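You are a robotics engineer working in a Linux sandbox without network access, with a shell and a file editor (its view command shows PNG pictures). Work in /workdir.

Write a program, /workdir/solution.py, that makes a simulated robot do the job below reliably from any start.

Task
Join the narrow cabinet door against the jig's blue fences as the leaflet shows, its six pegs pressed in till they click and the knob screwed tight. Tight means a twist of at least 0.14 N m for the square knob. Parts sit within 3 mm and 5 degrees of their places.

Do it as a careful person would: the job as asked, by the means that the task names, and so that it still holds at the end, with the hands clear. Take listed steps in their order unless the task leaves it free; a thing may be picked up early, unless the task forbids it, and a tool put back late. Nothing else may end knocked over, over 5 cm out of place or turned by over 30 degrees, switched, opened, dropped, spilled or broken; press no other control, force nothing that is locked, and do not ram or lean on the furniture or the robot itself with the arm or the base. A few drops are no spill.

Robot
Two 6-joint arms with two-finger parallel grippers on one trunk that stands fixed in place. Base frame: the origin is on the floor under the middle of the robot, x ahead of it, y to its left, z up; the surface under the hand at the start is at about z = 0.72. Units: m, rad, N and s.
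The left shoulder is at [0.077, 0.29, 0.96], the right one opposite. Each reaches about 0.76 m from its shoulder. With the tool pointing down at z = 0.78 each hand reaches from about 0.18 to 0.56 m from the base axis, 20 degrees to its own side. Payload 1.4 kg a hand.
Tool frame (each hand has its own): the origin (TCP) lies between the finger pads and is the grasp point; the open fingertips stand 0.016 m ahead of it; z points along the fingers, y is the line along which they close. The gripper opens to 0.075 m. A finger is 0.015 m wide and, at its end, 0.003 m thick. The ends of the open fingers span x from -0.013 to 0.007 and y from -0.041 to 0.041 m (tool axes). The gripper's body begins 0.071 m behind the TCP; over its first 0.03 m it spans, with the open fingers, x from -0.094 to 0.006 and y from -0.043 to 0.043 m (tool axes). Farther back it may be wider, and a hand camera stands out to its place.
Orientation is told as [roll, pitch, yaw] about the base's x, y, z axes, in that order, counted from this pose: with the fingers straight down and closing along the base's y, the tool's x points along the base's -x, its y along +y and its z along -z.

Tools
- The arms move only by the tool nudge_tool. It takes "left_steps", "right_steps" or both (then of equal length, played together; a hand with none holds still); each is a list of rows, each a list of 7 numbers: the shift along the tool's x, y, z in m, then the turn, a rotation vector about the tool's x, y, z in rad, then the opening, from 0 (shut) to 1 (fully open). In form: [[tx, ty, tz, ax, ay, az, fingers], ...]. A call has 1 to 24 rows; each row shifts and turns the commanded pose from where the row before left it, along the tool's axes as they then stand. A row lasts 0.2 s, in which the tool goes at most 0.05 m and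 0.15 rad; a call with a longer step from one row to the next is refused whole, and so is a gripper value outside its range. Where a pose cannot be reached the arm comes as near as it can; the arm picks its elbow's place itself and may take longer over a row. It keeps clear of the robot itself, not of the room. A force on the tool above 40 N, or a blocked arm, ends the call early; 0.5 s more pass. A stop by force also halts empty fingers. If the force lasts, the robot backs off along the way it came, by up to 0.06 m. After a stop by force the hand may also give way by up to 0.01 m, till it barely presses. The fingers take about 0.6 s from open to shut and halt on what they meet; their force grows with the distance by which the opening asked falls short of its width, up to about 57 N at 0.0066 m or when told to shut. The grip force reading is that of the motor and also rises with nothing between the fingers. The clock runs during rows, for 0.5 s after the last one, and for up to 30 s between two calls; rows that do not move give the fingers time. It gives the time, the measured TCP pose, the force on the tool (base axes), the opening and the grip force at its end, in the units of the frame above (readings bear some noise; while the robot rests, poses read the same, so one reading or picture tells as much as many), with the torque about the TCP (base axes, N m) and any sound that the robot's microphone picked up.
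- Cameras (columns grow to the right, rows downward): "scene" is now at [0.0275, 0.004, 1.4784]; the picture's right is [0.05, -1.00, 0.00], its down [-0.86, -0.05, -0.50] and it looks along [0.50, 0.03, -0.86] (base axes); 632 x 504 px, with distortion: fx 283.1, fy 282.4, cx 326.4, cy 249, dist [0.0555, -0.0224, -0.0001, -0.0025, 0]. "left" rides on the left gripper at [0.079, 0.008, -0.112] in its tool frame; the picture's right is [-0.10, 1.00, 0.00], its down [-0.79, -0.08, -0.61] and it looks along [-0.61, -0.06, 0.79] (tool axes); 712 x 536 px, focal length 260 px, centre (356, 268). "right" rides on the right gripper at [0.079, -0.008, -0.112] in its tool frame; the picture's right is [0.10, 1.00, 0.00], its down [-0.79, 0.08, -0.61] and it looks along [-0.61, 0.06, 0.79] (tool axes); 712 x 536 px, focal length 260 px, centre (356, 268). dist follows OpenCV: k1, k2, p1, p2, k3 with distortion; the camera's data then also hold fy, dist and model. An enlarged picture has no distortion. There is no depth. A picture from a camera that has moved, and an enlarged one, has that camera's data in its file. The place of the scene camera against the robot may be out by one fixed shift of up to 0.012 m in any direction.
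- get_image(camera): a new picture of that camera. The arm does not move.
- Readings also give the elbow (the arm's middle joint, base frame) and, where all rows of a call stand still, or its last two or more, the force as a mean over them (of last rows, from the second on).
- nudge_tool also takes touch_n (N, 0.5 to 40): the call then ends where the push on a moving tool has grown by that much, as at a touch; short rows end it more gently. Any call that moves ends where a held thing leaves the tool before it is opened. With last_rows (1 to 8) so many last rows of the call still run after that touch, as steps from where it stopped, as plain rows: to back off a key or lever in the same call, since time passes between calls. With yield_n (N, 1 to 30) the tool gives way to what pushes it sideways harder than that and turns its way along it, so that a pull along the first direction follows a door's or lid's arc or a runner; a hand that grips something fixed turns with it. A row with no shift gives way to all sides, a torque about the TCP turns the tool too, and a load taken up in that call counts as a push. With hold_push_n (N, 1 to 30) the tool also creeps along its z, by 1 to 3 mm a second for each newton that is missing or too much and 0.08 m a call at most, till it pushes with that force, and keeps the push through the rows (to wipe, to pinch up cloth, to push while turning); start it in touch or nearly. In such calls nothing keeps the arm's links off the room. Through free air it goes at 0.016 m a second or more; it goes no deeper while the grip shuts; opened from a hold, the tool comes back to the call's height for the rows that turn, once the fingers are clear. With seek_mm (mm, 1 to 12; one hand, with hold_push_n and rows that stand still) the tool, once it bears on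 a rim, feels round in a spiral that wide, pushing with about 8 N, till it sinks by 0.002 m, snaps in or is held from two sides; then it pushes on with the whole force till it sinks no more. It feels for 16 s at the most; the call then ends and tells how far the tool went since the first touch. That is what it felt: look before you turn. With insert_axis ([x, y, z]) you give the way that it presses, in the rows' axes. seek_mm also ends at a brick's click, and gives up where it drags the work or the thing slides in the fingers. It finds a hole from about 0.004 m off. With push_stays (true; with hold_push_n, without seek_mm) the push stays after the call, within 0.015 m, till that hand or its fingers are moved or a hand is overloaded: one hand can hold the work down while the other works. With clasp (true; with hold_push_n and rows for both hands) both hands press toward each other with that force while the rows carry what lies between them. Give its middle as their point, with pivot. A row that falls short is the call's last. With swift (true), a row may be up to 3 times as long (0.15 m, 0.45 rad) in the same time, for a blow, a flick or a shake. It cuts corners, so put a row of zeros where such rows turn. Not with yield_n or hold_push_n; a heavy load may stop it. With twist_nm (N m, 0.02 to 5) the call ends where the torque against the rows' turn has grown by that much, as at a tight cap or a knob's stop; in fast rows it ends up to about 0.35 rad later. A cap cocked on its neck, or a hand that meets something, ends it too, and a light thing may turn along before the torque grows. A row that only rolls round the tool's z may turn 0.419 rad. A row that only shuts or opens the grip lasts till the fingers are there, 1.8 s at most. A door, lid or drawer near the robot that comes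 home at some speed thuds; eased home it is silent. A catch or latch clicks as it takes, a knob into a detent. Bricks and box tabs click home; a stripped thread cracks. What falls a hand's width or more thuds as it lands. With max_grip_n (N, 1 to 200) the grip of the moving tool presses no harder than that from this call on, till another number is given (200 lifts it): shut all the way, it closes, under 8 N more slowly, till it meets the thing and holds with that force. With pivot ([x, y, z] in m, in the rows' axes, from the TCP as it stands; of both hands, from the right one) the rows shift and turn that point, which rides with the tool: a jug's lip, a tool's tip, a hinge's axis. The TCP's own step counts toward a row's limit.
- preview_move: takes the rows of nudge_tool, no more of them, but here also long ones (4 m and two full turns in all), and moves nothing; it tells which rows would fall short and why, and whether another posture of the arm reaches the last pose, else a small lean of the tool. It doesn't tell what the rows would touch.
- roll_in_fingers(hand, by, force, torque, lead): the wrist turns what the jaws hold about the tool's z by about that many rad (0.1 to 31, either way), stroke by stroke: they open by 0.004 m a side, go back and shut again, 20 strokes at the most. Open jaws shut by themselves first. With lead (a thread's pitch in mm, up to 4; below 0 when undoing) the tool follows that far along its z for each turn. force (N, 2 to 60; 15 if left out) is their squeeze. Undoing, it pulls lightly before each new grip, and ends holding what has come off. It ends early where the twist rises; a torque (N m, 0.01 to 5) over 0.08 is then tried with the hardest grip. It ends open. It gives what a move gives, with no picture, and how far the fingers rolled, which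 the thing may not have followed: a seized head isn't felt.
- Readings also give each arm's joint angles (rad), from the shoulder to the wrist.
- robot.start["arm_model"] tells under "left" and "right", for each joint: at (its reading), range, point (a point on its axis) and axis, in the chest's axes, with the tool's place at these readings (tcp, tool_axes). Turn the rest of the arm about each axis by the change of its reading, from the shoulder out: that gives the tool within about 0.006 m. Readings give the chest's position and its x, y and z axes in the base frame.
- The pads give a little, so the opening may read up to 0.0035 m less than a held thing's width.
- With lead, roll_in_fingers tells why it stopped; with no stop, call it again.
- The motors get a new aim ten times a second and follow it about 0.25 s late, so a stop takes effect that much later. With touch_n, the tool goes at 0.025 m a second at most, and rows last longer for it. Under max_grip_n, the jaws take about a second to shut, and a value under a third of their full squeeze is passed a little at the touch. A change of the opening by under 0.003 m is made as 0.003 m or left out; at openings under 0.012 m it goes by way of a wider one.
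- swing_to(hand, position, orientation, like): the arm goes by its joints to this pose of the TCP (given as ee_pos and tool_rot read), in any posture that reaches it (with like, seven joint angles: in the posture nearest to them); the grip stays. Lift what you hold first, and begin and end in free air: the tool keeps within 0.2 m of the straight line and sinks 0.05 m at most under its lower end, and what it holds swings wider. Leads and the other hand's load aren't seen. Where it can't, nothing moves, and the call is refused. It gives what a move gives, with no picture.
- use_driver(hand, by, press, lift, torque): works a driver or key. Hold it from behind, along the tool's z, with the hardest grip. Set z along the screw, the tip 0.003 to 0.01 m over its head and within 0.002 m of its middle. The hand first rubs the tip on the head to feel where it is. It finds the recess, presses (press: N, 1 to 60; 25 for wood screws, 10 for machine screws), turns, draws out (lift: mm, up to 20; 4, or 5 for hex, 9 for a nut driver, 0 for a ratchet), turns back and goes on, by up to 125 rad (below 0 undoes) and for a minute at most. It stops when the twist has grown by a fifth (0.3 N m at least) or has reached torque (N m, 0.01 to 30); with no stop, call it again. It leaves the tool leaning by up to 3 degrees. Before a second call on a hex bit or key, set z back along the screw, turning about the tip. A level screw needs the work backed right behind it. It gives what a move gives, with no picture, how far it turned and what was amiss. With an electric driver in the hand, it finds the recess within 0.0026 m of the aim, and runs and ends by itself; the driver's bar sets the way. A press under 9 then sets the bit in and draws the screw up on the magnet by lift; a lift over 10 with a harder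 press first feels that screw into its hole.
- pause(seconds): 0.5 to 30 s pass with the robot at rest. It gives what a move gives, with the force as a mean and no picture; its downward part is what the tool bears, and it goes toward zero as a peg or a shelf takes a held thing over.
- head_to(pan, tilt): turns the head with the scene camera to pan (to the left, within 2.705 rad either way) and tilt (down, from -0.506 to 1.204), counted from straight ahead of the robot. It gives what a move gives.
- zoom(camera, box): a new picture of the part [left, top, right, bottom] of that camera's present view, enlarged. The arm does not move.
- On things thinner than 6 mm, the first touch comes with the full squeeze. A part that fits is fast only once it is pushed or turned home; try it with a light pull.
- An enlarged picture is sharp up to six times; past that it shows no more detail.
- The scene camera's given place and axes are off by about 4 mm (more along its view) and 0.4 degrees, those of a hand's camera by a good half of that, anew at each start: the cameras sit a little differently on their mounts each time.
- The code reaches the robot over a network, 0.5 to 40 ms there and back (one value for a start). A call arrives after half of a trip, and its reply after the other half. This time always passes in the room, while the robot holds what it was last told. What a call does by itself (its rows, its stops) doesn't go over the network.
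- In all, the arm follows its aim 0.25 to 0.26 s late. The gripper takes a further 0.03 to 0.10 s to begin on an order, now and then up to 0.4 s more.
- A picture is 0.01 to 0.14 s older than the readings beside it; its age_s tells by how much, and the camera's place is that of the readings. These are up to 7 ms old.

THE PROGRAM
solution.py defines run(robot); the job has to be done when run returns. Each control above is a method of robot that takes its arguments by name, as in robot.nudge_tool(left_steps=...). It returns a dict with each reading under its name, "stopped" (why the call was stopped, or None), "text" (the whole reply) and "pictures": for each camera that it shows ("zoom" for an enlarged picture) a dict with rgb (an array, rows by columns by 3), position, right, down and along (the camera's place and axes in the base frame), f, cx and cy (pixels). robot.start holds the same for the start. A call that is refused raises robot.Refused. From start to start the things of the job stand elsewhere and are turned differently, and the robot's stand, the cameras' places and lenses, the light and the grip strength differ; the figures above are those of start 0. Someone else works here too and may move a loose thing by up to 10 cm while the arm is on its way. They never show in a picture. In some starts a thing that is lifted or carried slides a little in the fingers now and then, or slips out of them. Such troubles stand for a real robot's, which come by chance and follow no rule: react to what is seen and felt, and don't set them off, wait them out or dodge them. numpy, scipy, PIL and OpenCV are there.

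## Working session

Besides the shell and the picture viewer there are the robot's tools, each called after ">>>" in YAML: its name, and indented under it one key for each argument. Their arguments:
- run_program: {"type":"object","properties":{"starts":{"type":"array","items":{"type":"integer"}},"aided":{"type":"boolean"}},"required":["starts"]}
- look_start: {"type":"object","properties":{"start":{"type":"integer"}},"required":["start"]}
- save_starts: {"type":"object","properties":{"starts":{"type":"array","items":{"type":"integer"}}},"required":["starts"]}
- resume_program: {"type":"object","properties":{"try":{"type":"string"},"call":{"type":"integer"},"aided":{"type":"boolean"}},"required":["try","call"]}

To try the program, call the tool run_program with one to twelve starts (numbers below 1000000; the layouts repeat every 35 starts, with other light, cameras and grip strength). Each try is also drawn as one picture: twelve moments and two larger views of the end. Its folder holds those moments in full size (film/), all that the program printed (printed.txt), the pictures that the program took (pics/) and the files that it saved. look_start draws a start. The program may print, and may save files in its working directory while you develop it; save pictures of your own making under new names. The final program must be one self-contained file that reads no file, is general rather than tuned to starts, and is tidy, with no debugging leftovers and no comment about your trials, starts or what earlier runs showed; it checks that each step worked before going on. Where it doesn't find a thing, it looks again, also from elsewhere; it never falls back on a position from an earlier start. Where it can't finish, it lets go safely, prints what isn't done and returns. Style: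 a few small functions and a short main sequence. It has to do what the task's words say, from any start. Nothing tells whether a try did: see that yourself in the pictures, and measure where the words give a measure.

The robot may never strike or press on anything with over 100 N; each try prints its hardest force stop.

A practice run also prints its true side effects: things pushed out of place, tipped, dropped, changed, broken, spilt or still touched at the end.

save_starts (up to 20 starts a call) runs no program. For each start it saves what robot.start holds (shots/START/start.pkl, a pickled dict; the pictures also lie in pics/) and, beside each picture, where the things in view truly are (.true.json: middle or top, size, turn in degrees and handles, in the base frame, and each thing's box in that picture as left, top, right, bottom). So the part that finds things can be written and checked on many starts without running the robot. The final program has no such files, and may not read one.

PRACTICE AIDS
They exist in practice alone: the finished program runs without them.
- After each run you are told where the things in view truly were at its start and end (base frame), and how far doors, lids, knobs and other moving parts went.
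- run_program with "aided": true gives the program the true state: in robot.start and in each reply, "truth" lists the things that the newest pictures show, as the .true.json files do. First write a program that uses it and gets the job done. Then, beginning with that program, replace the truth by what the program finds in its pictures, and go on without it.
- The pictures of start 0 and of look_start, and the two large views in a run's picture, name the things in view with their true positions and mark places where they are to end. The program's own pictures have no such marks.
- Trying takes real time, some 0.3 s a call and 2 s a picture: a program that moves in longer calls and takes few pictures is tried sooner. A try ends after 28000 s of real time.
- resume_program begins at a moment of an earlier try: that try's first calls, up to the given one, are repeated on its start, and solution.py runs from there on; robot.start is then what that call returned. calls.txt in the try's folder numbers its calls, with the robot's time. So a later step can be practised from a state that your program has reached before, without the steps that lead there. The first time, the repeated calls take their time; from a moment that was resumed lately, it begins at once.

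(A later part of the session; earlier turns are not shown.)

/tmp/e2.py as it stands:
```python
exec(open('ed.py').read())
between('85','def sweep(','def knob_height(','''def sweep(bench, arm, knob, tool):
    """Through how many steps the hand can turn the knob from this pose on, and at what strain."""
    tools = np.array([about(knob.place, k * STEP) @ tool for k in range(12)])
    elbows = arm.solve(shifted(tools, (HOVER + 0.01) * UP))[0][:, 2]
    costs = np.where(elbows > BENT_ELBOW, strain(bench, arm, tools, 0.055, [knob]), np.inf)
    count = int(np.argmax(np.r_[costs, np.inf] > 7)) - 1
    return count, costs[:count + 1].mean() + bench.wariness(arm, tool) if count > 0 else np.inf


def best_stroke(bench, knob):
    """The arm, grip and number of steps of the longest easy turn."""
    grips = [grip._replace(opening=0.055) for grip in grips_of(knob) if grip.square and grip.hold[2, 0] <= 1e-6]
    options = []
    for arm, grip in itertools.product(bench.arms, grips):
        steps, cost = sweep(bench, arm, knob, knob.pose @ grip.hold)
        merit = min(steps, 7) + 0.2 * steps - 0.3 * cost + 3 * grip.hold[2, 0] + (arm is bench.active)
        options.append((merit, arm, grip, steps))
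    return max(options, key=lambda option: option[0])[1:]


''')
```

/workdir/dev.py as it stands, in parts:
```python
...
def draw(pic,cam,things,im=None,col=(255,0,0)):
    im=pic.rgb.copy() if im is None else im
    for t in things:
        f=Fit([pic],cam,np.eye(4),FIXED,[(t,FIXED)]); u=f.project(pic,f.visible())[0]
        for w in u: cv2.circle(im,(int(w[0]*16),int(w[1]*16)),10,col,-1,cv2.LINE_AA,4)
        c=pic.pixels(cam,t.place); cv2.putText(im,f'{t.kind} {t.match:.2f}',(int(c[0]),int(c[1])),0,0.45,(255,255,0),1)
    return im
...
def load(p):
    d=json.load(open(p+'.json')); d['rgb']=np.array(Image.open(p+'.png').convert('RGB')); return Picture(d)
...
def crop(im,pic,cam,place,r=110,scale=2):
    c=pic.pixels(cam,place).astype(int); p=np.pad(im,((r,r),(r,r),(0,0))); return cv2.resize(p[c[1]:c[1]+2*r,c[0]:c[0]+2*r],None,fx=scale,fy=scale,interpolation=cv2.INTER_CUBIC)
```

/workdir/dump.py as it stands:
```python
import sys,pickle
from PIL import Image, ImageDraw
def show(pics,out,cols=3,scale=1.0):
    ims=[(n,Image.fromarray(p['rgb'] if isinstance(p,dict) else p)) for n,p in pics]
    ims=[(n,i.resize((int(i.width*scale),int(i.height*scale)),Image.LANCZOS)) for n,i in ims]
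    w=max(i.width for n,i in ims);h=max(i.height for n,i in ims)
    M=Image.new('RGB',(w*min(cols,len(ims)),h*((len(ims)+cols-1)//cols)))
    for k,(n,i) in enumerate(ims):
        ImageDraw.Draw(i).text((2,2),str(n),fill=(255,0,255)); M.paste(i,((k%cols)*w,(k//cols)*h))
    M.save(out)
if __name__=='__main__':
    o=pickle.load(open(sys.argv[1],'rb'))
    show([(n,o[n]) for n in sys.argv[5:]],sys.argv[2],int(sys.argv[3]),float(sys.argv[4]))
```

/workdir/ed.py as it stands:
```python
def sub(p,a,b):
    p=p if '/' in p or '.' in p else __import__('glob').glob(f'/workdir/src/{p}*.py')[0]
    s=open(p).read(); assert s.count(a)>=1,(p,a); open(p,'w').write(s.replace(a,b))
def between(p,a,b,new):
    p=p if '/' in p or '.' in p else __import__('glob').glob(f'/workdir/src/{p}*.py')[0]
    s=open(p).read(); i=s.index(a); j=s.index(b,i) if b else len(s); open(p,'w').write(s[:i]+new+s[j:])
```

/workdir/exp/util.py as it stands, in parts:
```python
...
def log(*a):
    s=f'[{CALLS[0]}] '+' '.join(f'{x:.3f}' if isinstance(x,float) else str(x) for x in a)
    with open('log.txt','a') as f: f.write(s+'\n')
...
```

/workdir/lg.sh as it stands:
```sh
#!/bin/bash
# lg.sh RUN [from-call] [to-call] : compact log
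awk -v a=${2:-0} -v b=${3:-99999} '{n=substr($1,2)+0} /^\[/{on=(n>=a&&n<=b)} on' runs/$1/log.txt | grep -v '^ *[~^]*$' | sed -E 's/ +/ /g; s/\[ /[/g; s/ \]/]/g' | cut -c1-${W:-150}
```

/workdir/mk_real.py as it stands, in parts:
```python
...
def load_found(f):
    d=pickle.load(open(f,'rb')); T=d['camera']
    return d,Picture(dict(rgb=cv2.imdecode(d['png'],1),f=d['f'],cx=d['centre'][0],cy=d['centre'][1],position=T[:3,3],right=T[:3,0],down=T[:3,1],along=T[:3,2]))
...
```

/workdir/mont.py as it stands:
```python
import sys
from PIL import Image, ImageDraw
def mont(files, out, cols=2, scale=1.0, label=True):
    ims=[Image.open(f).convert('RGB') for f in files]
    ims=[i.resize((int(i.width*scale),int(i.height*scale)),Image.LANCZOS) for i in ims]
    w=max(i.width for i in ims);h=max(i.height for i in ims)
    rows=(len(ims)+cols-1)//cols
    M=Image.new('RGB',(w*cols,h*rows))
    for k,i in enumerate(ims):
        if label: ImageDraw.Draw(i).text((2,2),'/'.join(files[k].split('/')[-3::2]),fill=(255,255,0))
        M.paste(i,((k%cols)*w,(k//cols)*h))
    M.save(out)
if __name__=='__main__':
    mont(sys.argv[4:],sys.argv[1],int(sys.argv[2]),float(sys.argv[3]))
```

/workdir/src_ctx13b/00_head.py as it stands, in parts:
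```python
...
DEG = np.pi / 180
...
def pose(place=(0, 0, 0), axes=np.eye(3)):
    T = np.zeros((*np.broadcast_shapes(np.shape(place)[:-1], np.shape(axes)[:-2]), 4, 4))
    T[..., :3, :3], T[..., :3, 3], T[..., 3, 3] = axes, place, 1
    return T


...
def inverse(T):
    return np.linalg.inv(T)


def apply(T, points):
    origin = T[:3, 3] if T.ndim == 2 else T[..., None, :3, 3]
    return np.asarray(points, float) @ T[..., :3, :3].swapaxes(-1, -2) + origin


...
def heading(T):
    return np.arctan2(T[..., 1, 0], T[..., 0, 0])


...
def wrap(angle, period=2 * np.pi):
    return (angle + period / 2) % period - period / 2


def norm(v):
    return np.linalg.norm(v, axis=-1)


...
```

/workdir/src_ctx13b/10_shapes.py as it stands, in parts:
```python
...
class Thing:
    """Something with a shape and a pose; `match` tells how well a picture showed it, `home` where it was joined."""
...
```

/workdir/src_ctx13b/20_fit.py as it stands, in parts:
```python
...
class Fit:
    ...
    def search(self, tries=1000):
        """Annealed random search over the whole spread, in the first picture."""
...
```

```bash
cd /workdir && W=200 ./lg.sh 050_start162 95 300 | grep -v "press " | head -70
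```

```text
[99] grasp left rail [0.37 0.24 0.72] tilt 10 miss [-0.5 -0. -0.1 0.2 0.8 -0.] [-0.8 0.4 0.7]
[102] o21 hold rail 0.88 w39.3 [0.1 0. 0.6 0.1 0.1 -0.1]
[104] o22 hold rail 0.88 w39.3 [-0. -0. 0. 0. 0.1 -0.]
[105] o23 look left 0.92 arm [0.4 -0.5 0.4 0.1 0.2 0.]
[111] put left rail [0.53 0.14 0.73] miss [1.3 -0.8 -1.4 0.2 0.2 -0.1] [-0.6 1.8 4.]
[116] o24 inspect rail 0.89 0.96 [-0.2 0.1 0.3]
[116] offset rail -26.976 -11.819 -0.118
[119] o25 look left 0.75 arm [0.2 -0.9 0.5 -0.1 0. -0.] rail 0.09 [0.2 -0. -0.1]
[119] TROUBLE find_again < come_beside < nudge_aside < slide_home < join < go_on < attempt Trouble('the rail is not where it was')
[127] fallen rail [(1.92, 0.91, 0), (1.92, 0.91, 0), (1.92, 0.91, 0)]
[127] o26 found, missing [] [('knob rail', 0.86, 0), ('panel', 0.77, 0), ('panel', 0.7, 0), ('knob', 0.73, 0)]
[127] plan rail left 6.252 0.644
[129] o27 look left 0.88 arm [1. -0.4 -0.3 -0. -0.1 0.] rail 0.92 [-0.1 -0.6 0.1]
[137] grasp left rail [0.38 0.32 0.72] tilt 0 miss [0.6 -0.6 0.6 -0.2 0.5 -0.1] [-1.8 1. 0.8]
[140] o28 hold rail 0.87 w39.2 [-0.8 0.1 0.9 0.1 -0.1 -0.1]
[142] o29 hold rail 0.91 w39.2 [-0. 0. 0.2 0. -0.2 0.]
[143] o30 look left 0.89 arm [0.4 0.7 0.6 -0. 0.2 0.1]
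[147] put left rail [0.5 0.14 0.73] miss [2. -1.2 -0.9 0.2 -0.1 -0.] [0.7 -0.3 4.1]
[152] o31 inspect rail 0.86 0.95 [-0.2 0.1 0.2]
[152] offset rail -53.496 -12.164 -0.140
[152] TROUBLE easiest < come_beside < nudge_aside < slide_home < join < go_on < attempt Trouble('no hand gets there')
[158] fallen rail [(1.89, 0.88, 0), (1.89, 0.88, 0), (1.89, 0.88, 0)]
[158] o32 found, missing [] [('knob rail', 0.86, 0), ('panel', 0.77, 0), ('panel', 0.7, 0), ('knob', 0.73, 0)]
[159] o33 inspect rail 0.88 0.95 [-0.1 0.1 0.2]
[159] offset rail -53.414 -12.179 -0.126
[159] TROUBLE easiest < come_beside < nudge_aside < slide_home < join < go_on < attempt Trouble('no hand gets there')
[165] plan rail left 8.739 7.265
[167] o34 look left 0.90 arm [-0.2 -0.5 0. 0. -0.1 0.1] rail 0.94 [0.1 0.3 -0.]
[179] grasp left rail [0.51 0.09 0.73] tilt 30 miss [-0.8 0.3 -0.7 -0. 0.6 0.2] [-0.1 0.1 -0.1]
[182] o35 hold rail 0.91 w44.9 [-0.8 0.2 1. 0. 0.1 -0.]
[184] o36 hold rail 0.90 w44.9 [-0.1 -0. 0.2 -0. -0.2 -0.]
[185] o37 look left 0.88 arm [0.7 1.2 -0.3 -0. -0.1 0.1]
[186] > stopped in row 4 (left hand): the force on the tool changed by as much as was asked; the commanded pose now lies on the row's line, as far along as the tool got
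[187] TROUBLE lower < put_down < join < go_on < attempt Trouble('the hand met something on its way down')
[189] o38 hold rail 0.94 w44.9 [-0.2 -0.2 -1. 0.7 0.4 -0.4]
[190] o39 look left 0.90 arm [-0.5 0.3 -0. 0.1 -0. 0.]
[196] put left rail [0.51 0.09 0.73] miss [1.5 -0.8 -1.5 0.1 0.5 0.3] [-1.8 1.1 4.2]
[206] fallen rail [(1.92, 0.9, 0), (1.91, 0.89, 0), (1.91, 0.89, 0)]
[206] fallen rail [(1.89, 0.87, 0), (1.89, 0.87, 0), (1.89, 0.87, 0)]
[206] o40 found, missing [] [('knob rail', 0.86, 0), ('panel', 0.77, 0), ('panel', 0.7, 0), ('knob', 0.73, 0)]
[207] o41 inspect rail 0.87 0.95 [-0.1 0.1 0.2]
[207] offset rail -53.373 -12.257 -0.156
[207] TROUBLE easiest < come_beside < nudge_aside < slide_home < join < go_on < attempt Trouble('no hand gets there')
[213] fallen rail [(1.89, 0.88, 0), (1.89, 0.88, 0), (1.89, 0.88, 0)]
[213] o42 found, missing [] [('knob rail', 0.86, 0), ('panel', 0.77, 0), ('panel', 0.7, 0), ('knob', 0.73, 0)]
[214] o43 inspect rail 0.87 0.95 [-0.1 0.1 0.2]
[214] offset rail -53.357 -12.259 -0.169
[214] TROUBLE easiest < come_beside < nudge_aside < slide_home < join < go_on < attempt Trouble('no hand gets there')
[220] plan rail left 12.047 8.478
[222] o44 look left 0.98 arm [-0.9 -2.1 0.9 -0.3 0.2 -0.3] rail 0.95 [0.3 0.2 0.]
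[232] grasp left rail [0.51 0.09 0.73] tilt -28 miss [0.9 -0.2 0.2 0.2 -0.2 0.1] [0.2 0.2 1.]
[235] o45 hold rail 0.98 w45.1 [-0.3 0. 0.7 0. -0.1 0.2]
[237] o46 hold rail 0.97 w45.1 [0. 0. 0. 0.1 0. 0.]
[238] o47 look left 0.91 arm [0.4 0. 0.2 -0.2 0.1 0.]
[239] put left rail [0.5 0.14 0.73] miss [0.1 -5. 15.8 -2.1 0.3 -0.3] [-2.1 3.5 8.9]
[244] o48 inspect rail 0.75 0.92 [-0.1 0.1 0.2]
[244] offset rail -41.476 -11.758 -0.100
[247] o49 look left 0.75 arm [-0.3 -1.5 0.6 -0.1 0. -0.1] rail 0.17 [0.1 -0.1 -0.1]
[247] TROUBLE find_again < come_beside < nudge_aside < slide_home < join < go_on < attempt Trouble('the rail is not where it was')
[255] fallen rail [(1.84, 0.91, 40), (1.84, 0.91, 40), (1.84, 0.91, 40)]
[255] fallen rail [(1.33, 0.61, 4), (1.33, 0.61, 4), (1.32, 0.58, 4)]
[255] o50 found, missing [] [('knob rail', 0.86, 0), ('panel', 0.77, 0), ('panel', 0.7, 0), ('knob', 0.73, 0), ('rail', 0.91, 40), ('rail', 0.61, 4)]
[255] plan rail right 24.421 6.067
[258] o51 look right 0.81 arm [-2. 1.3 0.4 0. -0. 0.3] rail 0.48 [-1. 0.5 0.5]
[258] TROUBLE find_again < pick < fetch < join < go_on < attempt Trouble('the rail is not where it was')
[266] fallen rail [(1.34, 0.59, 4), (1.33, 0.57, 4), (1.33, 0.58, 4)]
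[266] o52 found, missing [] [('knob rail', 0.86, 0), ('panel', 0.77, 0), ('panel', 0.7, 0), ('knob', 0.73, 0), ('rail', 0.91, 40), ('rail', 0.59, 4)]
[266] plan rail left 22.733 3.190
[268] o53 look left 0.86 arm [-0.4 0.2 0.5 -0.1 -0.1 0.1] rail 0.53 [-0.7 2.7 -0.9]
[274] grasp left rail [0.48 0.14 0.77] tilt 42 miss [-0.1 0.1 -0. 0.1 0.5 -0.] [-0.9 1.8 0.9]
```

```bash
cd /workdir && cat sim.py sim2.sh; cat exp/e14.py; cat exp/e2.py
```

```text
"""offline planning harness: perfect arms, no pictures"""
exec(open('dev.py').read())
import traceback
VERB='-v' in sys.argv
class Refused(Exception): pass
class Fake:
    Refused=Refused
    def __init__(s,start):
        s.start=start; s.L={h:Linkage(start,h) for h in ('left','right')}; s.calls=0
        for l in s.L.values(): l.errors=l.errors*0
        s.cmd={h:read_pose(start,h) for h in s.L}; s.q={h:l.zero for h,l in s.L.items()}; s.w={h:.075 for h in s.L}; s.rows=0
    def reply(s):
        r={'stopped':None,'text':''}
        for h,l in s.L.items():
            T=l.chain(s.q[h])[0]; r[h+'_ee_pos']=T[:3,3]; r[h+'_tool_rot']=Rotation.from_matrix(T[:3,:3]@FINGERS_DOWN).as_euler('xyz'); r[h+'_width']=s.w[h]; r[h+'_ft_force']=[0,0,0]; r[h+'_joint angles']=np.insert(s.q[h],2,0); r[h+'_moment']=[0,0,0]
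        return r
    def nudge_tool(s,**k):
        s.calls+=1
        for h in s.L:
            for row in k.get(h+'_steps',[]):
                assert norm(row[:3])<=.05 and norm(row[3:6])<=.15 and 0<=row[6]<=1,row
                s.cmd[h]=s.cmd[h]@pose(row[:3],turn(row[3:6])); s.rows+=1
                held=s.arms[h=='right'].held
                s.w[h]=max(row[6]*.075,{'peg':.014,'knob':.03,'stile':.042,'panel':.058}.get(held.kind,.04) if held else 0)
            if h+'_steps' in k: s.q[h]=s.L[h].solve(s.cmd[h],s.q[h],40)[0]
        return s.reply()
    def swing_to(s,hand,position,orientation,**k):
        s.calls+=1; s.cmd[hand]=pose(position,Rotation.from_euler('xyz',orientation).as_matrix()@FINGERS_DOWN); s.q[hand]=s.L[hand].solve(s.cmd[hand])[0]; return s.reply()
FRICTION_LAG=FRICTION_LAG*0; USUAL_ERRORS=USUAL_ERRORS*0
Bench.look=lambda *a,**k:1.0
Bench.inspect=lambda s,*a:s.use(None)
Bench.survey=lambda s,**k:s.use(None)
Arm.find_mount=lambda s:True
check_hold=lambda arm:None
def find_peg_again(b,a,p):
    if .1<abs(p.pose[2,2])<.93 and p.place[2]<BOARD+.01: p.pose=flat(*p.place,np.arctan2(-p.pose[1,2],-p.pose[0,2]))@on_side(0)
    if abs(p.pose[2,2])<.5 and p.place[2]<BOARD+.01: p.pose[2,3]=TABLE+.007
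def _creep(s,spot,point=(0,0,0),*a,**k): s.move(shifted(s.pose,spot-apply(s.pose,point))); return False
Arm.creep=_creep
def peg_height(bench,arm,peg,stile,mouth):
    h=0. if STATE['home'] else .004; peg.pose=pose(apply(stile.pose,mouth)+(0.005+h)*UP); return h
STATE={}
def press(arm,stile,mouth,force):
    STATE['home']=force>20; arm.held.pose=arm.pose@inverse(arm.hold); let_go(arm); arm.clicked=force>20
def stroke(bench,knob,rail,firm):
    arm,grip,steps=best_stroke(bench,knob); NOTE.append(f'{arm.side[0]}x{steps}'); hover(bench,arm,knob,grip); return True
knob_height=lambda *a:0.
NOTE=[]
def debug(what,*a):
    if what=='grasp': NOTE.append(f"{a[0].side[0].upper()}{round(np.arcsin(-a[2][2,0])/DEG)}")
    if what=='depth': NOTE.append(f'>{a[1]}')
    if what=='drawn':
        NOTE.append(f'DRAG{a[4]}' if a[2] else f'PUSH{a[4]}'); t=STATE['b'].focus
        if t.kind!='peg': t.pose=shifted(t.pose,a[3]*.0003)
        elif not a[2]: t.pose=flat(*t.place,np.arctan2(a[3][1],a[3][0]))@on_side(.002)
    if what=='put' and a[1].kind=='peg' and abs(a[2][2,2])>.1: NOTE.append(f'LEAN{round(np.arccos(a[2][2,2])/DEG)}')
    if what=='beside': NOTE.append(f'{a[0][0]}{a[1]}')
    if what=='trouble': NOTE.append('TROUBLE('+'<'.join(f.name for f in traceback.extract_tb(sys.exc_info()[2])[:1:-1])+': '+str(sys.exc_info()[1])+')')
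    if what=='plan' and VERB: print('   ',*a)
def make(n):
    start=pickle.load(open(f'shots/{n}/start.pkl','rb')); r=Fake(start)
    L=pickle.load(open('layouts.pkl','rb'))[n]
    b=Bench.__new__(Bench); b.robot=r; r.arms=b.arms=[Arm(r,'left'),Arm(r,'right')]; b.joined=[]; b.lost=[]; b.mishaps=[]; b.active=None; b.whim=0.; b.play=FIXED
    for a in b.arms: a.swing(a.parking)
    b.jig=Thing('jig',L['jig']); b.leaflet=Thing('leaflet',L['leaflet']); b.loose=[Thing(*t) for t in L['loose']]
    STATE['b']=b; b.front=min(apply(t.pose,t.shape.skin)[:,0].min() for t in b.things); b.left=L['left']; b.furnish(); return b
def trial(n,parts):
    b=make(n); t0=time.time(); NOTE.clear()
    try:
        if 'f' in parts:
            for a in b.arms: b.calibrate(a)
        for slot in SLOTS:
            if 'f' in parts: NOTE.append('|'); attempt(b,go_on)
            else:
                p=next(t for t in b.loose if t.kind==slot.kind); p.pose=home_of(b,slot); b.fasten(p,p.pose)
        for hole in HOLES if 'p' in parts else ():
            if any(t.kind=='peg' for t in b.loose): NOTE.append('|'); attempt(b,go_on)
        if 'k' in parts: NOTE.append('|'); attempt(b,screw_knob)
        res='ok'
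    except Trouble as e: res='FAIL '+str(e)
    seen=[]
    for x in NOTE:
        if not (x.startswith('TROUBLE') and x in seen): seen.append(x)
    print(n,res,f'{time.time()-t0:.0f}s',' '.join(seen),flush=True)
if __name__=='__main__':
    for n in eval(sys.argv[2]): trial(n,sys.argv[1])
export OMP_NUM_THREADS=1 OPENBLAS_NUM_THREADS=1
(timeout 570 python sim.py $1 "list(${2:-range(35)})[::2]" > /tmp/a.txt 2>&1 &  timeout 570 python sim.py $1 "list(${2:-range(35)})[1::2]" > /tmp/b.txt 2>&1; wait); cat /tmp/a.txt /tmp/b.txt | grep -v '^ *[~^]*$' | sort -n -s | cut -c1-${W:-200}
_close=close_on; N=[0]
def close_on(bench,arm,thing,grip):
    _close(bench,arm,thing,grip)
    if sys._getframe(1).f_code.co_name=='stroke':
        N[0]+=1
        if N[0] in (3,8):
            arm.move(shifted(arm.pose,(-0.03,-0.016,0)),pace=0.15); arm.swing(arm.read); let_go(arm); log('INJECT shove')
            raise Trouble('injected')
def run(robot):
    t0=time.time()
    try:
        b=restore(robot,'/workdir/runs/048_start139/cp_13.pkl')
        stages(b,t0)
    except Exception as e:
        log(traceback.format_exc()); print('FAILED',repr(e))
    dump()
def run(robot):
    t0=time.time(); b=None
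    try:
        b=Bench(Counted(robot)); log('missing',b.missing(),'front',b.front,'left',b.left,'jig',b.jig.place)
        attempt(b,calibrate)
        stages(b,t0)
    except Exception as e:
        log(traceback.format_exc()); print('FAILED',repr(e))
    dump()
```

```bash
cd /workdir && for d in runs/04[2-9]_* runs/050_*; do grep -h "TROUBLE find_again < \(come_beside\|pick < fetch < join\)" $d/log.txt | head -1 | sed "s#^#$(basename $d) #" | cut -c1-120; done; cat > t_moved.py <<'E'
import pickle,glob,re,numpy as np,os
np.set_printoptions(precision=3,suppress=True)
exec(open('dev.py').read())
for dd in sorted(glob.glob('runs/04[6-9]_*')+glob.glob('runs/05*')):
    L=open(dd+'/log.txt').read()
    m=re.search(r'\[(\d+)\] TROUBLE (find_again|find_outline|find_peg_again|inspect|peg_height|knob_height|bring_over)[^\n]*',L)
    if not m: continue
    call=int(m.group(1)); ds=[pickle.load(open(f,'rb')) for f in sorted(glob.glob(dd+'/found*.pkl'))]
    ds=[d for d in ds if d['call']>call and 'lost' in d]
    if not ds: continue
    d=ds[0]; kind=re.search(r"the ([a-z ]+) is not",m.group(0)).group(1)
    J=inverse(d['jig'])
    lost=[T for k,T in d['lost'] if k==kind][-1:]; now=[T for k,T in d['loose'] if k==kind]
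    if kind=='peg' or not lost or not now: print(dd[5:],call,m.group(0)[6:70],kind); continue
    T=min(now,key=lambda T:norm(T[:3,3]-lost[0][:3,3]))
    print(dd[5:],call,m.group(0)[6:60],kind,len(d['joined']),'from',apply(J,lost[0][:3,3]),'to',apply(J,T[:3,3]),'turn %.0f'%(wrap(heading(T)-heading(lost[0]),np.pi)/DEG))
E
python t_moved.py
```

```text
046_start108 [414] TROUBLE find_again < pick < fetch < join < go_on < attempt Trouble('the stile is not where it was')
046_start110 [63] TROUBLE find_again < come_beside < push_forward < slide_home < join < go_on < attempt Trouble('the sti
046_start111 [152] TROUBLE find_again < pick < fetch < join < go_on < attempt Trouble('the panel is not where it was')
046_start112 [335] TROUBLE find_again < come_beside < push_forward < slide_home < join < go_on < attempt Trouble('the pa
046_start114 [93] TROUBLE find_again < pick < fetch < join < go_on < attempt Trouble('the rail is not where it was')
047_start117 [173] TROUBLE find_again < come_beside < push < push_forward < slide_home < join < go_on < attempt Trouble(
047_start124 [441] TROUBLE find_again < come_beside < push < push_forward < slide_home < join < go_on < attempt Trouble(
047_start127 [60] TROUBLE find_again < pick < fetch < join < go_on < attempt Trouble('the stile is not where it was')
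047_start128 [286] TROUBLE find_again < pick < fetch < join < go_on < attempt Trouble('the panel is not where it was')
048_start129 [60] TROUBLE find_again < come_beside < push < push_forward < slide_home < join < go_on < attempt Trouble('
048_start133 [157] TROUBLE find_again < pick < fetch < join < go_on < attempt Trouble('the panel is not where it was')
048_start136 [90] TROUBLE find_again < pick < fetch < join < go_on < attempt Trouble('the rail is not where it was')
050_start153 [35] TROUBLE find_again < pick < fetch < join < go_on < attempt Trouble('the stile is not where it was')
050_start155 [114] TROUBLE find_again < pick < fetch < join < go_on < attempt Trouble('the rail is not where it was')
050_start162 [119] TROUBLE find_again < come_beside < nudge_aside < slide_home < join < go_on < attempt Trouble('the rai
050_start166 [95] TROUBLE find_again < come_beside < nudge_aside < slide_home < join < go_on < attempt Trouble('the rail
050_start168 [244] TROUBLE find_again < come_beside < nudge_aside < slide_home < join < go_on < attempt Trouble('the rai
046_start105 1343  TROUBLE find_peg_again < pick < fetch < fit_in < set_peg < go_o peg
046_start106 723 TROUBLE peg_height < set_peg < go_on < attempt Trouble('the peg  peg
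046_start108 414 TROUBLE find_again < pick < fetch < join < go_on < att stile 6 from [-0.27 -0.21  0.  ] to [-0.3  -0.21  0.  ] turn -0
046_start110 63 ROUBLE find_again < come_beside < push_forward < slide stile 0 from [-0.04 -0.17  0.01] to [-0.1  -0.17  0.01] turn -1
046_start111 152 TROUBLE find_again < pick < fetch < join < go_on < att panel 2 from [-0.28 -0.39  0.  ] to [-0.27 -0.45  0.  ] turn -0
046_start112 335 TROUBLE find_again < come_beside < push_forward < slid panel 4 from [-0.1  -0.24  0.01] to [-0.12 -0.28  0.01] turn -0
046_start114 93 ROUBLE find_again < pick < fetch < join < go_on < atte rail 1 from [-0.1   0.11  0.  ] to [-0.09  0.19  0.  ] turn -0
046_start115 352 TROUBLE find_again < draw_out < fetch < join < go_on < knob rail 5 from [0.01 0.19 0.  ] to [-0.04  0.21  0.  ] turn 0
047_start117 173 TROUBLE find_again < come_beside < push < push_forward panel 2 from [-0.08 -0.09  0.01] to [-0.09 -0.09  0.02] turn 5
047_start118 725 TROUBLE peg_height < set_peg < go_on < attempt Trouble('the peg  peg
047_start120 1037  TROUBLE peg_height < set_peg < go_on < attempt Trouble('the peg peg
047_start121 749 TROUBLE peg_height < set_peg < go_on < attempt Trouble('the peg  peg
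047_start122 1017  TROUBLE peg_height < set_peg < go_on < attempt Trouble('the peg peg
047_start123 1435  TROUBLE find_peg_again < find_again < draw_out < fetch < fit_in peg
047_start124 441 TROUBLE find_again < come_beside < push < push_forward stile 6 from [-0.15 -0.17  0.01] to [-0.15 -0.16  0.02] turn 1
047_start126 1994  TROUBLE knob_height < stroke < screw_knob < go_on < a knob 13 from [-0.07 -0.31  0.03] to [-0.07 -0.31  0.03] turn -90
047_start127 60 ROUBLE find_again < pick < fetch < join < go_on < atte stile 6 from [-0.21 -0.2   0.  ] to [-0.22 -0.14  0.  ] turn -1
047_start128 286 TROUBLE find_again < pick < fetch < join < go_on < att panel 4 from [-0.25 -0.56  0.  ] to [-0.28 -0.64  0.  ] turn -0
048_start129 60 ROUBLE find_again < come_beside < push < push_forward  stile 0 from [-0.06 -0.17  0.01] to [-0.12 -0.18  0.01] turn -0
048_start133 157 TROUBLE find_again < pick < fetch < join < go_on < att panel 2 from [-0.18 -0.58  0.  ] to [-0.24 -0.62  0.  ] turn -1
048_start135 1082  TROUBLE find_outline < find_peg_again < find_again < pick < fet peg
048_start136 90 ROUBLE find_again < pick < fetch < join < go_on < atte rail 1 from [-0.2  0.1  0. ] to [-0.25  0.05  0.  ] turn 0
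048_start137 1770  TROUBLE knob_height < stroke < screw_knob < go_on < a knob 13 from [-0.07 -0.31  0.03] to [-0.07 -0.31  0.03] turn -89
048_start139 2046  TROUBLE knob_height < stroke < screw_knob < go_on < a knob 13 from [-0.07 -0.31  0.03] to [-0.09 -0.32  0.03] turn 89
050_start151 271 TROUBLE inspect < slide_home < join < go_on < attempt  rail 3 from [-0.09 -0.17  0.01] to [-0.09 -0.17  0.01] turn -35
050_start153 35 ROUBLE find_again < pick < fetch < join < go_on < atte stile 0 from [-0.22 -0.19  0.  ] to [-0.25 -0.18  0.  ] turn 0
050_start155 114 TROUBLE find_again < pick < fetch < join < go_on < att rail 1 from [-0.23  0.18  0.  ] to [-0.29  0.15  0.  ] turn -4
050_start162 119 TROUBLE find_again < come_beside < nudge_aside < slide rail 1 from [-0.09 -0.03  0.01] to [-0.11 -0.09  0.01] turn -0
050_start165 1411  TROUBLE find_again < pick < fetch < fit_in < set_knob knob 13 from [ 0.03 -0.06  0.04] to [ 0.03 -0.06  0.04] turn -1
050_start166 95 ROUBLE find_again < come_beside < nudge_aside < slide_ rail 1 from [-0.09 -0.03  0.01] to [-0.11 -0.05  0.01] turn -2
050_start168 244 TROUBLE find_again < come_beside < nudge_aside < slide rail 3 from [-0.09 -0.18  0.01] to [-0.11 -0.2   0.01] turn -2
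```

```bash
cd /workdir && W=200 ./lg.sh 050_start140 268 284 | tail -22; echo; W=220 ./lg.sh 050_start173 955 975 | grep -v press; echo;  grep -n "found no way" runs/050_start166/log.txt | cut -c1-200
```

```text
[269] o57 look left 0.84 arm [0. -0.3 0.6 0. 0. -0.1] stile 0.83 [-0. -0.4 -0.]
[270] press [1. -3.3 -5.4] flex [0.1 -0. 0.1] [-0.3 0. 1.4] 
[271] press [2.4 -1.3 -3.1] flex [0. 0. 0.] [-1.8 1.5 0.5] 
[272] press [1.3 -0.5 -3.5] flex [0. 0. 0.] [-2.3 0.9 0.2] 
[273] press [1.5 -0.2 -1.6] flex [0.1 -0. 0.1] [-1.7 0.9 1.5] 
[274] press [-1. 2.1 0.7] flex [0. 0. 0.] [-2.5 0.5 0.1] 
[275] press [-0.9 1.8 0.4] flex [0. 0. 0.] [0.2 -0.1 -0.3] 
[276] press [-0.7 1.2 0.2] flex [0. 0. 0.] [0.6 -0.3 0.] 
[277] press [0.7 0.2 1.7] flex [0. 0. 0.] [1.7 -1.2 0.2] 
[278] press [0.1 0.4 1.2] flex [0. 0. 0.] [-1.3 -0.1 -0.5] 
[279] press [-0.9 -0.3 0.5] flex [0. 0. 0.] [-0.2 0.7 -1.4] 
[279] beside left 22 [-4.13 0.29 -0.49]
[282] TROUBLE _answer < call < g < send < _rec < shift < push < push_forward < slide_home < join < go_on < attempt Refused('row 1 steps farther than a row can; nothing moved')

[956] o125 hold peg 0.99 w12.9 [-0. -0.1 -0. 0.2 0. 0.4]
[957] o126 look right 0.82 arm [0.3 -1. 0.2 0. -0. -0.1]
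[962] put right peg [0.34 0.2 0.73] miss [0.7 2.2 -0. 0.3 -0.1 0.1] [-1.3 -2.3 4.3]
[964] plan peg left 3.415 3.274
[966] TROUBLE _answer < call < g < swing < park < use < travel < hover < pick < fetch < fit_in < set_peg < go_on < attempt Refused('it found no way there; nothing moved')
[973] o127 found, missing ['peg'] [('knob', 0.72, 0)]
[974] o128 inspect stile 0.90 0.86 [-0.1 -0.1 0.2]
[974] offset door 0.605 [-0.66 -0.83] 0.069
[974] plan peg left 3.415 3.274

1082:[1320] TROUBLE _answer < call < g < swing < park < use < travel < hover < pick < fetch < fit_in < set_peg < go_on < attempt Refused('it found no way there; nothing moved')
```

```bash
cd /workdir && W=190 ./lg.sh 050_start166 960 1345 | grep -v "press \|inspect\|offset door" | head -100
```

```text
[969] > heard: snap
[969] clicked True [-0.5 0.6 6.3]
[972] DONE 9 1325
[975] plan peg right 31.442 15.040
[977] o137 look right 0.79 arm [0.1 0.4 0.4 -0. 0. -0.]
[977] o138 peg 0.08 [13.7 -1.8 -12. 0. 0. 79.1]
[979] o139 look right 0.78 arm [0.1 -0. 0.1 -0. -0. -0.] peg 0.41 [1. -0.2 -2.2]
[979] TROUBLE find_outline < find_peg_again < find_again < pick < fetch < fit_in < set_peg < go_on < attempt Trouble('the peg is not where it was')
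[987] o140 found, missing [] [('knob', 0.63, 0)]
[988] plan peg left 31.425 15.028
[991] o142 look left 0.84 arm [-1.1 -0.7 -0. 0. 0.1 -0.2]
[991] o143 peg 0.77 [-0.3 -2.2 0. 0. -0. 34.7]
[991] plan peg right 31.476 15.044
[995] o144 look right 0.85 arm [-0.6 0.7 0.3 -0.1 0.1 0.]
[995] o145 peg 0.70 [-1.6 0.1 -0. 0. 0. -0.3]
[1006] o146 look right 0.84 arm [-0.6 -0.5 -0. 0.1 -0.1 0.] peg 0.77 [0.6 -0.3 1.2]
[1014] grasp right peg [0.65 -0.21 0.73] tilt 40 miss [0.3 0.1 -0.2 -0.1 0.5 -1.3] [-2.6 -0.3 1.]
[1018] o147 hold peg 0.93 w21.3 [0.3 0.1 0.2 -0.3 -0. -0.3]
[1020] o148 hold peg 0.93 w21.3 [-0.1 -0. -0. -0.4 0. -0.]
[1021] o149 look right 0.72 arm [0.2 0.4 0.6 0.2 0. -0.]
[1026] put right peg [0.36 -0.05 0.73] miss [2.9 2.2 0.4 0. -0.4 -0.2] [-2.4 -3. 7.2]
[1028] plan peg right 3.437 3.293
[1030] o150 look right 0.86 arm [1.7 -0. 0.5 0. -0. -0.2]
[1030] o151 peg 0.93 [4. 1.5 0. 0. 0. -0.4]
[1041] o152 look right 0.89 arm [-0.5 0.8 0.1 -0. -0. 0.1] peg 0.91 [-0.3 -0.1 -0.]
[1052] grasp right peg [0.37 -0.05 0.73] tilt -28 miss [-0.1 0.2 0.3 -0.6 0.5 -0.] [-1.4 -1.9 2.6]
[1055] o153 hold peg 0.86 w12.5 [-0.2 -0. -0.1 0. 1.3 -0.]
[1058] o154 look right 0.78 arm [0.8 -0.2 0.4 -0.1 -0. -0.] stile 0.86 [-0.4 -1.2 0.2]
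[1059] o155 hold peg 0.86 w12.5 [-0.1 0. -0.1 0. -0.8 -0.1]
[1065] o156 look right 0.72 arm [0.1 -0.1 -0.2 -0. -0.1 -0.1] stile 0.82 [0.6 0.8 -0.]
[1081] depth peg 61 0 [0.99 -0.33 5.71] [1.6 2. 7.7]
[1083] clicked False [-0.6 0.1 10.8]
[1091] o157 look left 0.86 arm [-0.1 -0.1 -0.1 -0.1 0.1 -0.] peg 0.63 [-0.1 -0.2 0.]
[1091] proud 3.392 0.153
[1097] o158 look left 0.85 arm [0.3 -0.1 0.3 0. 0. 0.] peg 0.86 [1.6 -1.1 0.]
[1115] grasp left peg [0.52 0.01 0.76] tilt 30 miss [-0.5 0.3 -0.7 0.6 0.7 0.] [-0.4 0.2 -0.3]
[1136] > heard: snap
[1136] clicked True [-0.4 -0.3 9.5]
[1139] DONE 10 1555
[1144] o160 look left 0.81 arm [-0. -0.7 -0. 0. -0.1 -0.1] stile 0.91 [-0.2 -0.6 -0.]
[1150] beside left 22 [-4.7 -0.05 -0.95]
[1152] pushed [-0.4 0. 0.7 -0.2 0.9 0.5] [-4.2 1.1 3.5]
[1156] plan peg right 42.413 26.040
[1158] o162 look right 0.79 arm [-0.1 0.1 0.3 0. 0.1 0.]
[1158] o163 peg 0.12 [13.5 -7.2 -12. 0. -0. 57.4]
[1160] o164 look right 0.79 arm [0. -0. 0.1 0. -0. -0.] peg 0.65 [0.5 -0.5 2.9]
[1170] o165 look right 0.72 arm [-0.1 1.1 0.9 -0. -0.2 0.] peg 0.49 [-0.1 -0.1 -1.]
[1170] grasp right peg [0.48 -0.08 0.74] tilt 40 miss [1.5 1.5 10.5 -0.2 -0.2 1.2] [-5.4 -1.6 9.4]
[1170] TROUBLE close_on < pick < fetch < fit_in < set_peg < go_on < attempt Trouble("the fingers don't get round the peg")
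[1178] o166 found, missing [] [('knob', 0.63, 0)]
[1179] plan peg left 31.434 15.032
[1183] o168 look left 0.84 arm [-0. -0. 0.1 -0. -0. -0.1]
[1183] o169 peg 0.76 [-0.1 -2. 0. 0. 0. 32.9]
[1183] plan peg left 42.437 26.041
[1185] o170 look left 0.84 arm [0.6 1.2 -0.4 0.1 0.1 0.1]
[1185] o171 peg 0.10 [10.9 -8. -12. -0. 0. 58.9]
[1187] o172 look left 0.81 arm [0.5 -0.2 0.6 -0.1 -0.1 -0.] peg 0.52 [-0.2 0.9 -2.]
[1187] TROUBLE find_outline < find_peg_again < find_again < pick < fetch < fit_in < set_peg < go_on < attempt Trouble('the peg is not where it was')
[1195] o173 found, missing [] [('knob', 0.63, 0)]
[1196] plan peg left 35.086 18.150
[1199] o175 look left 0.77 arm [0.6 1.3 0.1 0. 0.1 0.]
[1199] o176 peg 0.00 [19.8 -6.2 -12. 0. 0. 91.6]
[1201] o177 look left 0.77 arm [-0.1 0.2 0.1 -0.1 -0. 0.] peg 0.46 [-1. 0.2 -0.1]
[1201] TROUBLE find_outline < find_peg_again < find_again < pick < fetch < fit_in < set_peg < go_on < attempt Trouble('the peg is not where it was')
[1212] o179 look right 0.83 arm [1. -0.4 -0.7 -0.1 0.2 0.1]
[1218] o180 found, missing [] [('knob', 0.63, 0)]
[1218] plan peg right 53.085 36.447
[1221] o181 look right 0.74 arm [0.1 -0.1 0.2 0. 0.1 -0.1]
[1221] o182 peg 0.00 [20.8 -2.8 -12. 0. 0. 115.1]
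[1223] o183 look right 0.73 arm [0.4 0.4 0.8 0. -0.1 -0.] peg 0.41 [0.1 -0.9 7.3]
[1223] TROUBLE find_outline < find_peg_again < find_again < pick < fetch < fit_in < set_peg < go_on < attempt Trouble('the peg is not where it was')
[1231] o184 found, missing [] [('knob', 0.63, 0)]
[1232] plan peg left 28.579 14.111
[1235] o186 look left 0.85 arm [-0.9 -0.9 -0.1 0.1 -0. -0.2]
[1235] o187 peg 0.76 [-1.1 1.2 2. 44.9 81.6 -44.9]
[1235] plan peg right 49.839 33.115
[1239] o188 look right 0.83 arm [-0.3 0.2 0.3 0. -0. 0.]
[1239] o189 peg 0.82 [0.7 -0.8 0. -0. 0. -1.6]
[1249] o190 look right 0.80 arm [0.4 0.7 1.3 0.1 -0.1 0.1] peg 0.61 [0.3 0.6 0.8]
[1249] grasp right peg [0.48 -0.08 0.74] tilt 30 miss [0.9 0.4 11.6 -0. -0.1 -0.8] [-1.5 1.1 9.3]
[1249] TROUBLE close_on < pick < fetch < fit_in < set_peg < go_on < attempt Trouble("the fingers don't get round the peg")
[1257] o191 found, missing [] [('knob', 0.63, 0)]
[1258] plan peg left 32.990 15.211
[1261] o193 look left 0.77 arm [0.9 0.1 -0.3 -0. 0.1 0.1]
[1261] o194 peg 0.76 [1.6 -2.5 -0. 0. 0. -30.2]
[1261] plan peg left 23.901 6.176
[1263] o195 look left 0.85 arm [0.8 1.5 -1.3 -0. 0.1 -0.]
[1263] o196 peg 0.69 [-1.4 3.6 0. 0. -0. 45.2]
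[1263] plan peg left 34.624 16.897
[1265] o197 look left 0.83 arm [-0.5 0.2 -1.4 0.1 0.2 0.]
[1265] o198 peg 0.82 [1. -1.6 0. -0. 0. -27.3]
[1265] plan peg left 33.625 15.846
[1267] o199 look left 0.81 arm [0.2 -0.7 -0.4 -0.1 0. 0.]
[1267] o200 peg 0.73 [1. -3.1 0. 0. -0. -33.1]
[1267] plan peg left 27.071 9.325
[1269] o201 look left 0.83 arm [0.8 0.7 0.2 0.1 0. 0.1]
[1269] o202 peg 0.72 [-1.9 3. 0. -0. 0. 43.3]
[1269] plan peg right 34.193 16.436
[1274] o203 look right 0.82 arm [0.1 -0. -0.4 0.1 0.1 0.]
[1274] o204 peg 0.78 [-0.1 1.9 0. 0. -0. 19.2]
```

```bash
cd /workdir && W=190 ./lg.sh 050_start166 1275 1400 | grep -v "press \|inspect\|offset door" | head -40; cat > t_k3.py <<'E'
from mk_real import *
import sys
at=np.array(eval(sys.argv[1])); ims=[]
for f in sys.argv[2:]:
    d,pic=load_found(f)
    things=[Thing(*t) for t in d['loose'] if norm(t[1][:3,3]-at)<0.06]
    print(f,[(t.kind,apply(inverse(d['jig']),t.place)*1000,t.pose[:3,2]) for t in things])
    im=draw(pic,d['camera'],things)
    r=int(0.04*pic.f/norm(at-d['camera'][:3,3]))
    ims.append(np.vstack([cv2.resize(crop(x,pic,d['camera'],at,r,1),(400,400),interpolation=cv2.INTER_CUBIC) for x in (pic.rgb,im)]))
cv2.imwrite('tmp/a.png',np.hstack(ims)[...,::-1])
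E
d=runs/050_start166; python t_k3.py "(0.48,-0.08,0.74)" $d/found140.pkl $d/found180.pkl $d/found191.pkl;  python mont.py tmp/b.png 3 0.7 $d/o138_peg.jpg $d/o143_peg.jpg $d/o189_peg.jpg $d/o196_peg.jpg $d/o198_peg.jpg $d/o204_peg.jpg
```

```text
[1279] o205 look left 0.75 arm [0.5 0.8 -0.2 0. 0. 0.1]
[1279] o206 peg 0.02 [22.1 -19.7 -12. -0. 0. -0.1]
[1281] o207 look left 0.72 arm [0.1 0. 0. -0. -0. 0.] peg 0.53 [0.4 -0.1 -2.5]
[1281] TROUBLE find_outline < find_peg_again < find_again < pick < fetch < fit_in < set_peg < go_on < attempt Trouble('the peg is not where it was')
[1292] o209 look right 0.83 arm [0.9 -0.4 -0.1 0. 0.1 0.]
[1298] o210 found, missing [] [('knob', 0.63, 0)]
[1298] plan peg right 34.162 17.300
[1302] o211 look right 0.83 arm [0. -0.9 -0.7 -0. -0. -0.1]
[1302] o212 peg 0.79 [-1. 0.6 0. 0. -0. 14.1]
[1302] TROUBLE move < close_on < pick < fetch < fit_in < set_peg < go_on < attempt Trouble('the way is out of reach')
[1310] o213 found, missing [] [('knob', 0.63, 0)]
[1311] plan peg right 34.832 16.180
[1313] o215 look right 0.77 arm [-0.2 -0.2 0.4 -0.1 -0. 0.2]
[1313] o216 peg 0.77 [1.3 -2.3 -0. -0. -0. -25.7]
[1313] plan peg left 24.298 5.749
[1318] o217 look left 0.82 arm [-0.4 -0.5 -0.7 -0. 0.1 -0.2]
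[1318] o218 peg 0.70 [-2.2 1.7 0. -0. -0. 43.1]
[1318] plan peg right 25.942 7.239
[1320] TROUBLE _answer < call < g < swing < park < use < travel < hover < pick < fetch < fit_in < set_peg < go_on < attempt Refused('it found no way there; nothing moved')
[1327] o219 found, missing [] [('knob', 0.63, 0)]
[1328] plan peg right 33.966 16.364
[1330] o221 look right 0.73 arm [-0.1 -0.1 0.5 -0.2 -0.1 0.1]
[1330] o222 peg 0.02 [18.3 -15.3 -12. -0. -0. -102.5]
[1332] o223 look right 0.71 arm [0.2 0.1 -0. 0. -0.1 -0.] peg 0.48 [0.4 0.4 -0.4]
[1332] TROUBLE find_outline < find_peg_again < find_again < pick < fetch < fit_in < set_peg < go_on < attempt Trouble('the peg is not where it was')
[1343] o225 look right 0.83 arm [0.5 -0. -0.2 0.1 0.2 0.1]
[1349] o226 found, missing [] [('knob', 0.63, 0)]
[1349] plan peg right 35.017 16.768
[1353] o227 look right 0.81 arm [1.1 -1.3 -0.2 -0.1 0.1 -0.1]
[1353] o228 peg 0.71 [-1.5 -1.1 -2. -98.3 -44.6 98.3]
[1353] plan peg right 25.070 8.176
[1355] o229 look right 0.77 arm [-0.1 0.3 -0.3 -0. 0.1 0.2]
[1355] o230 peg 0.77 [-0.6 -0.1 2. 90.7 52.4 -90.7]
[1355] plan peg right 29.158 10.827
[1357] o231 look right 0.73 arm [0.3 0.7 0.1 -0.1 0.2 0.]
[1357] o232 peg 0.61 [2.4 4.5 0. -0. -0. -1.8]
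[1384] o233 look right 0.66 arm [-1.5 0.5 -1. -0. 0.3 0.1] peg 0.81 [-0.6 -0.5 -2.]
[1397] grasp right peg [0.47 -0.08 0.74] tilt 54 miss [-1.8 -1. -1.2 0.3 3.6 1.6] [-6.6 -2.5 6.1]
runs/050_start166/found140.pkl [('peg', array([-142.41, -253.77,   19.  ]), array([0.03, 1.  , 0.  ]))]
runs/050_start166/found180.pkl [('peg', array([-140.76, -254.39,   19.  ]), array([0.42, 0.91, 0.  ]))]
runs/050_start166/found191.pkl [('peg', array([-147.63, -264.35,   19.  ]), array([0.73, 0.68, 0.  ]))]
```

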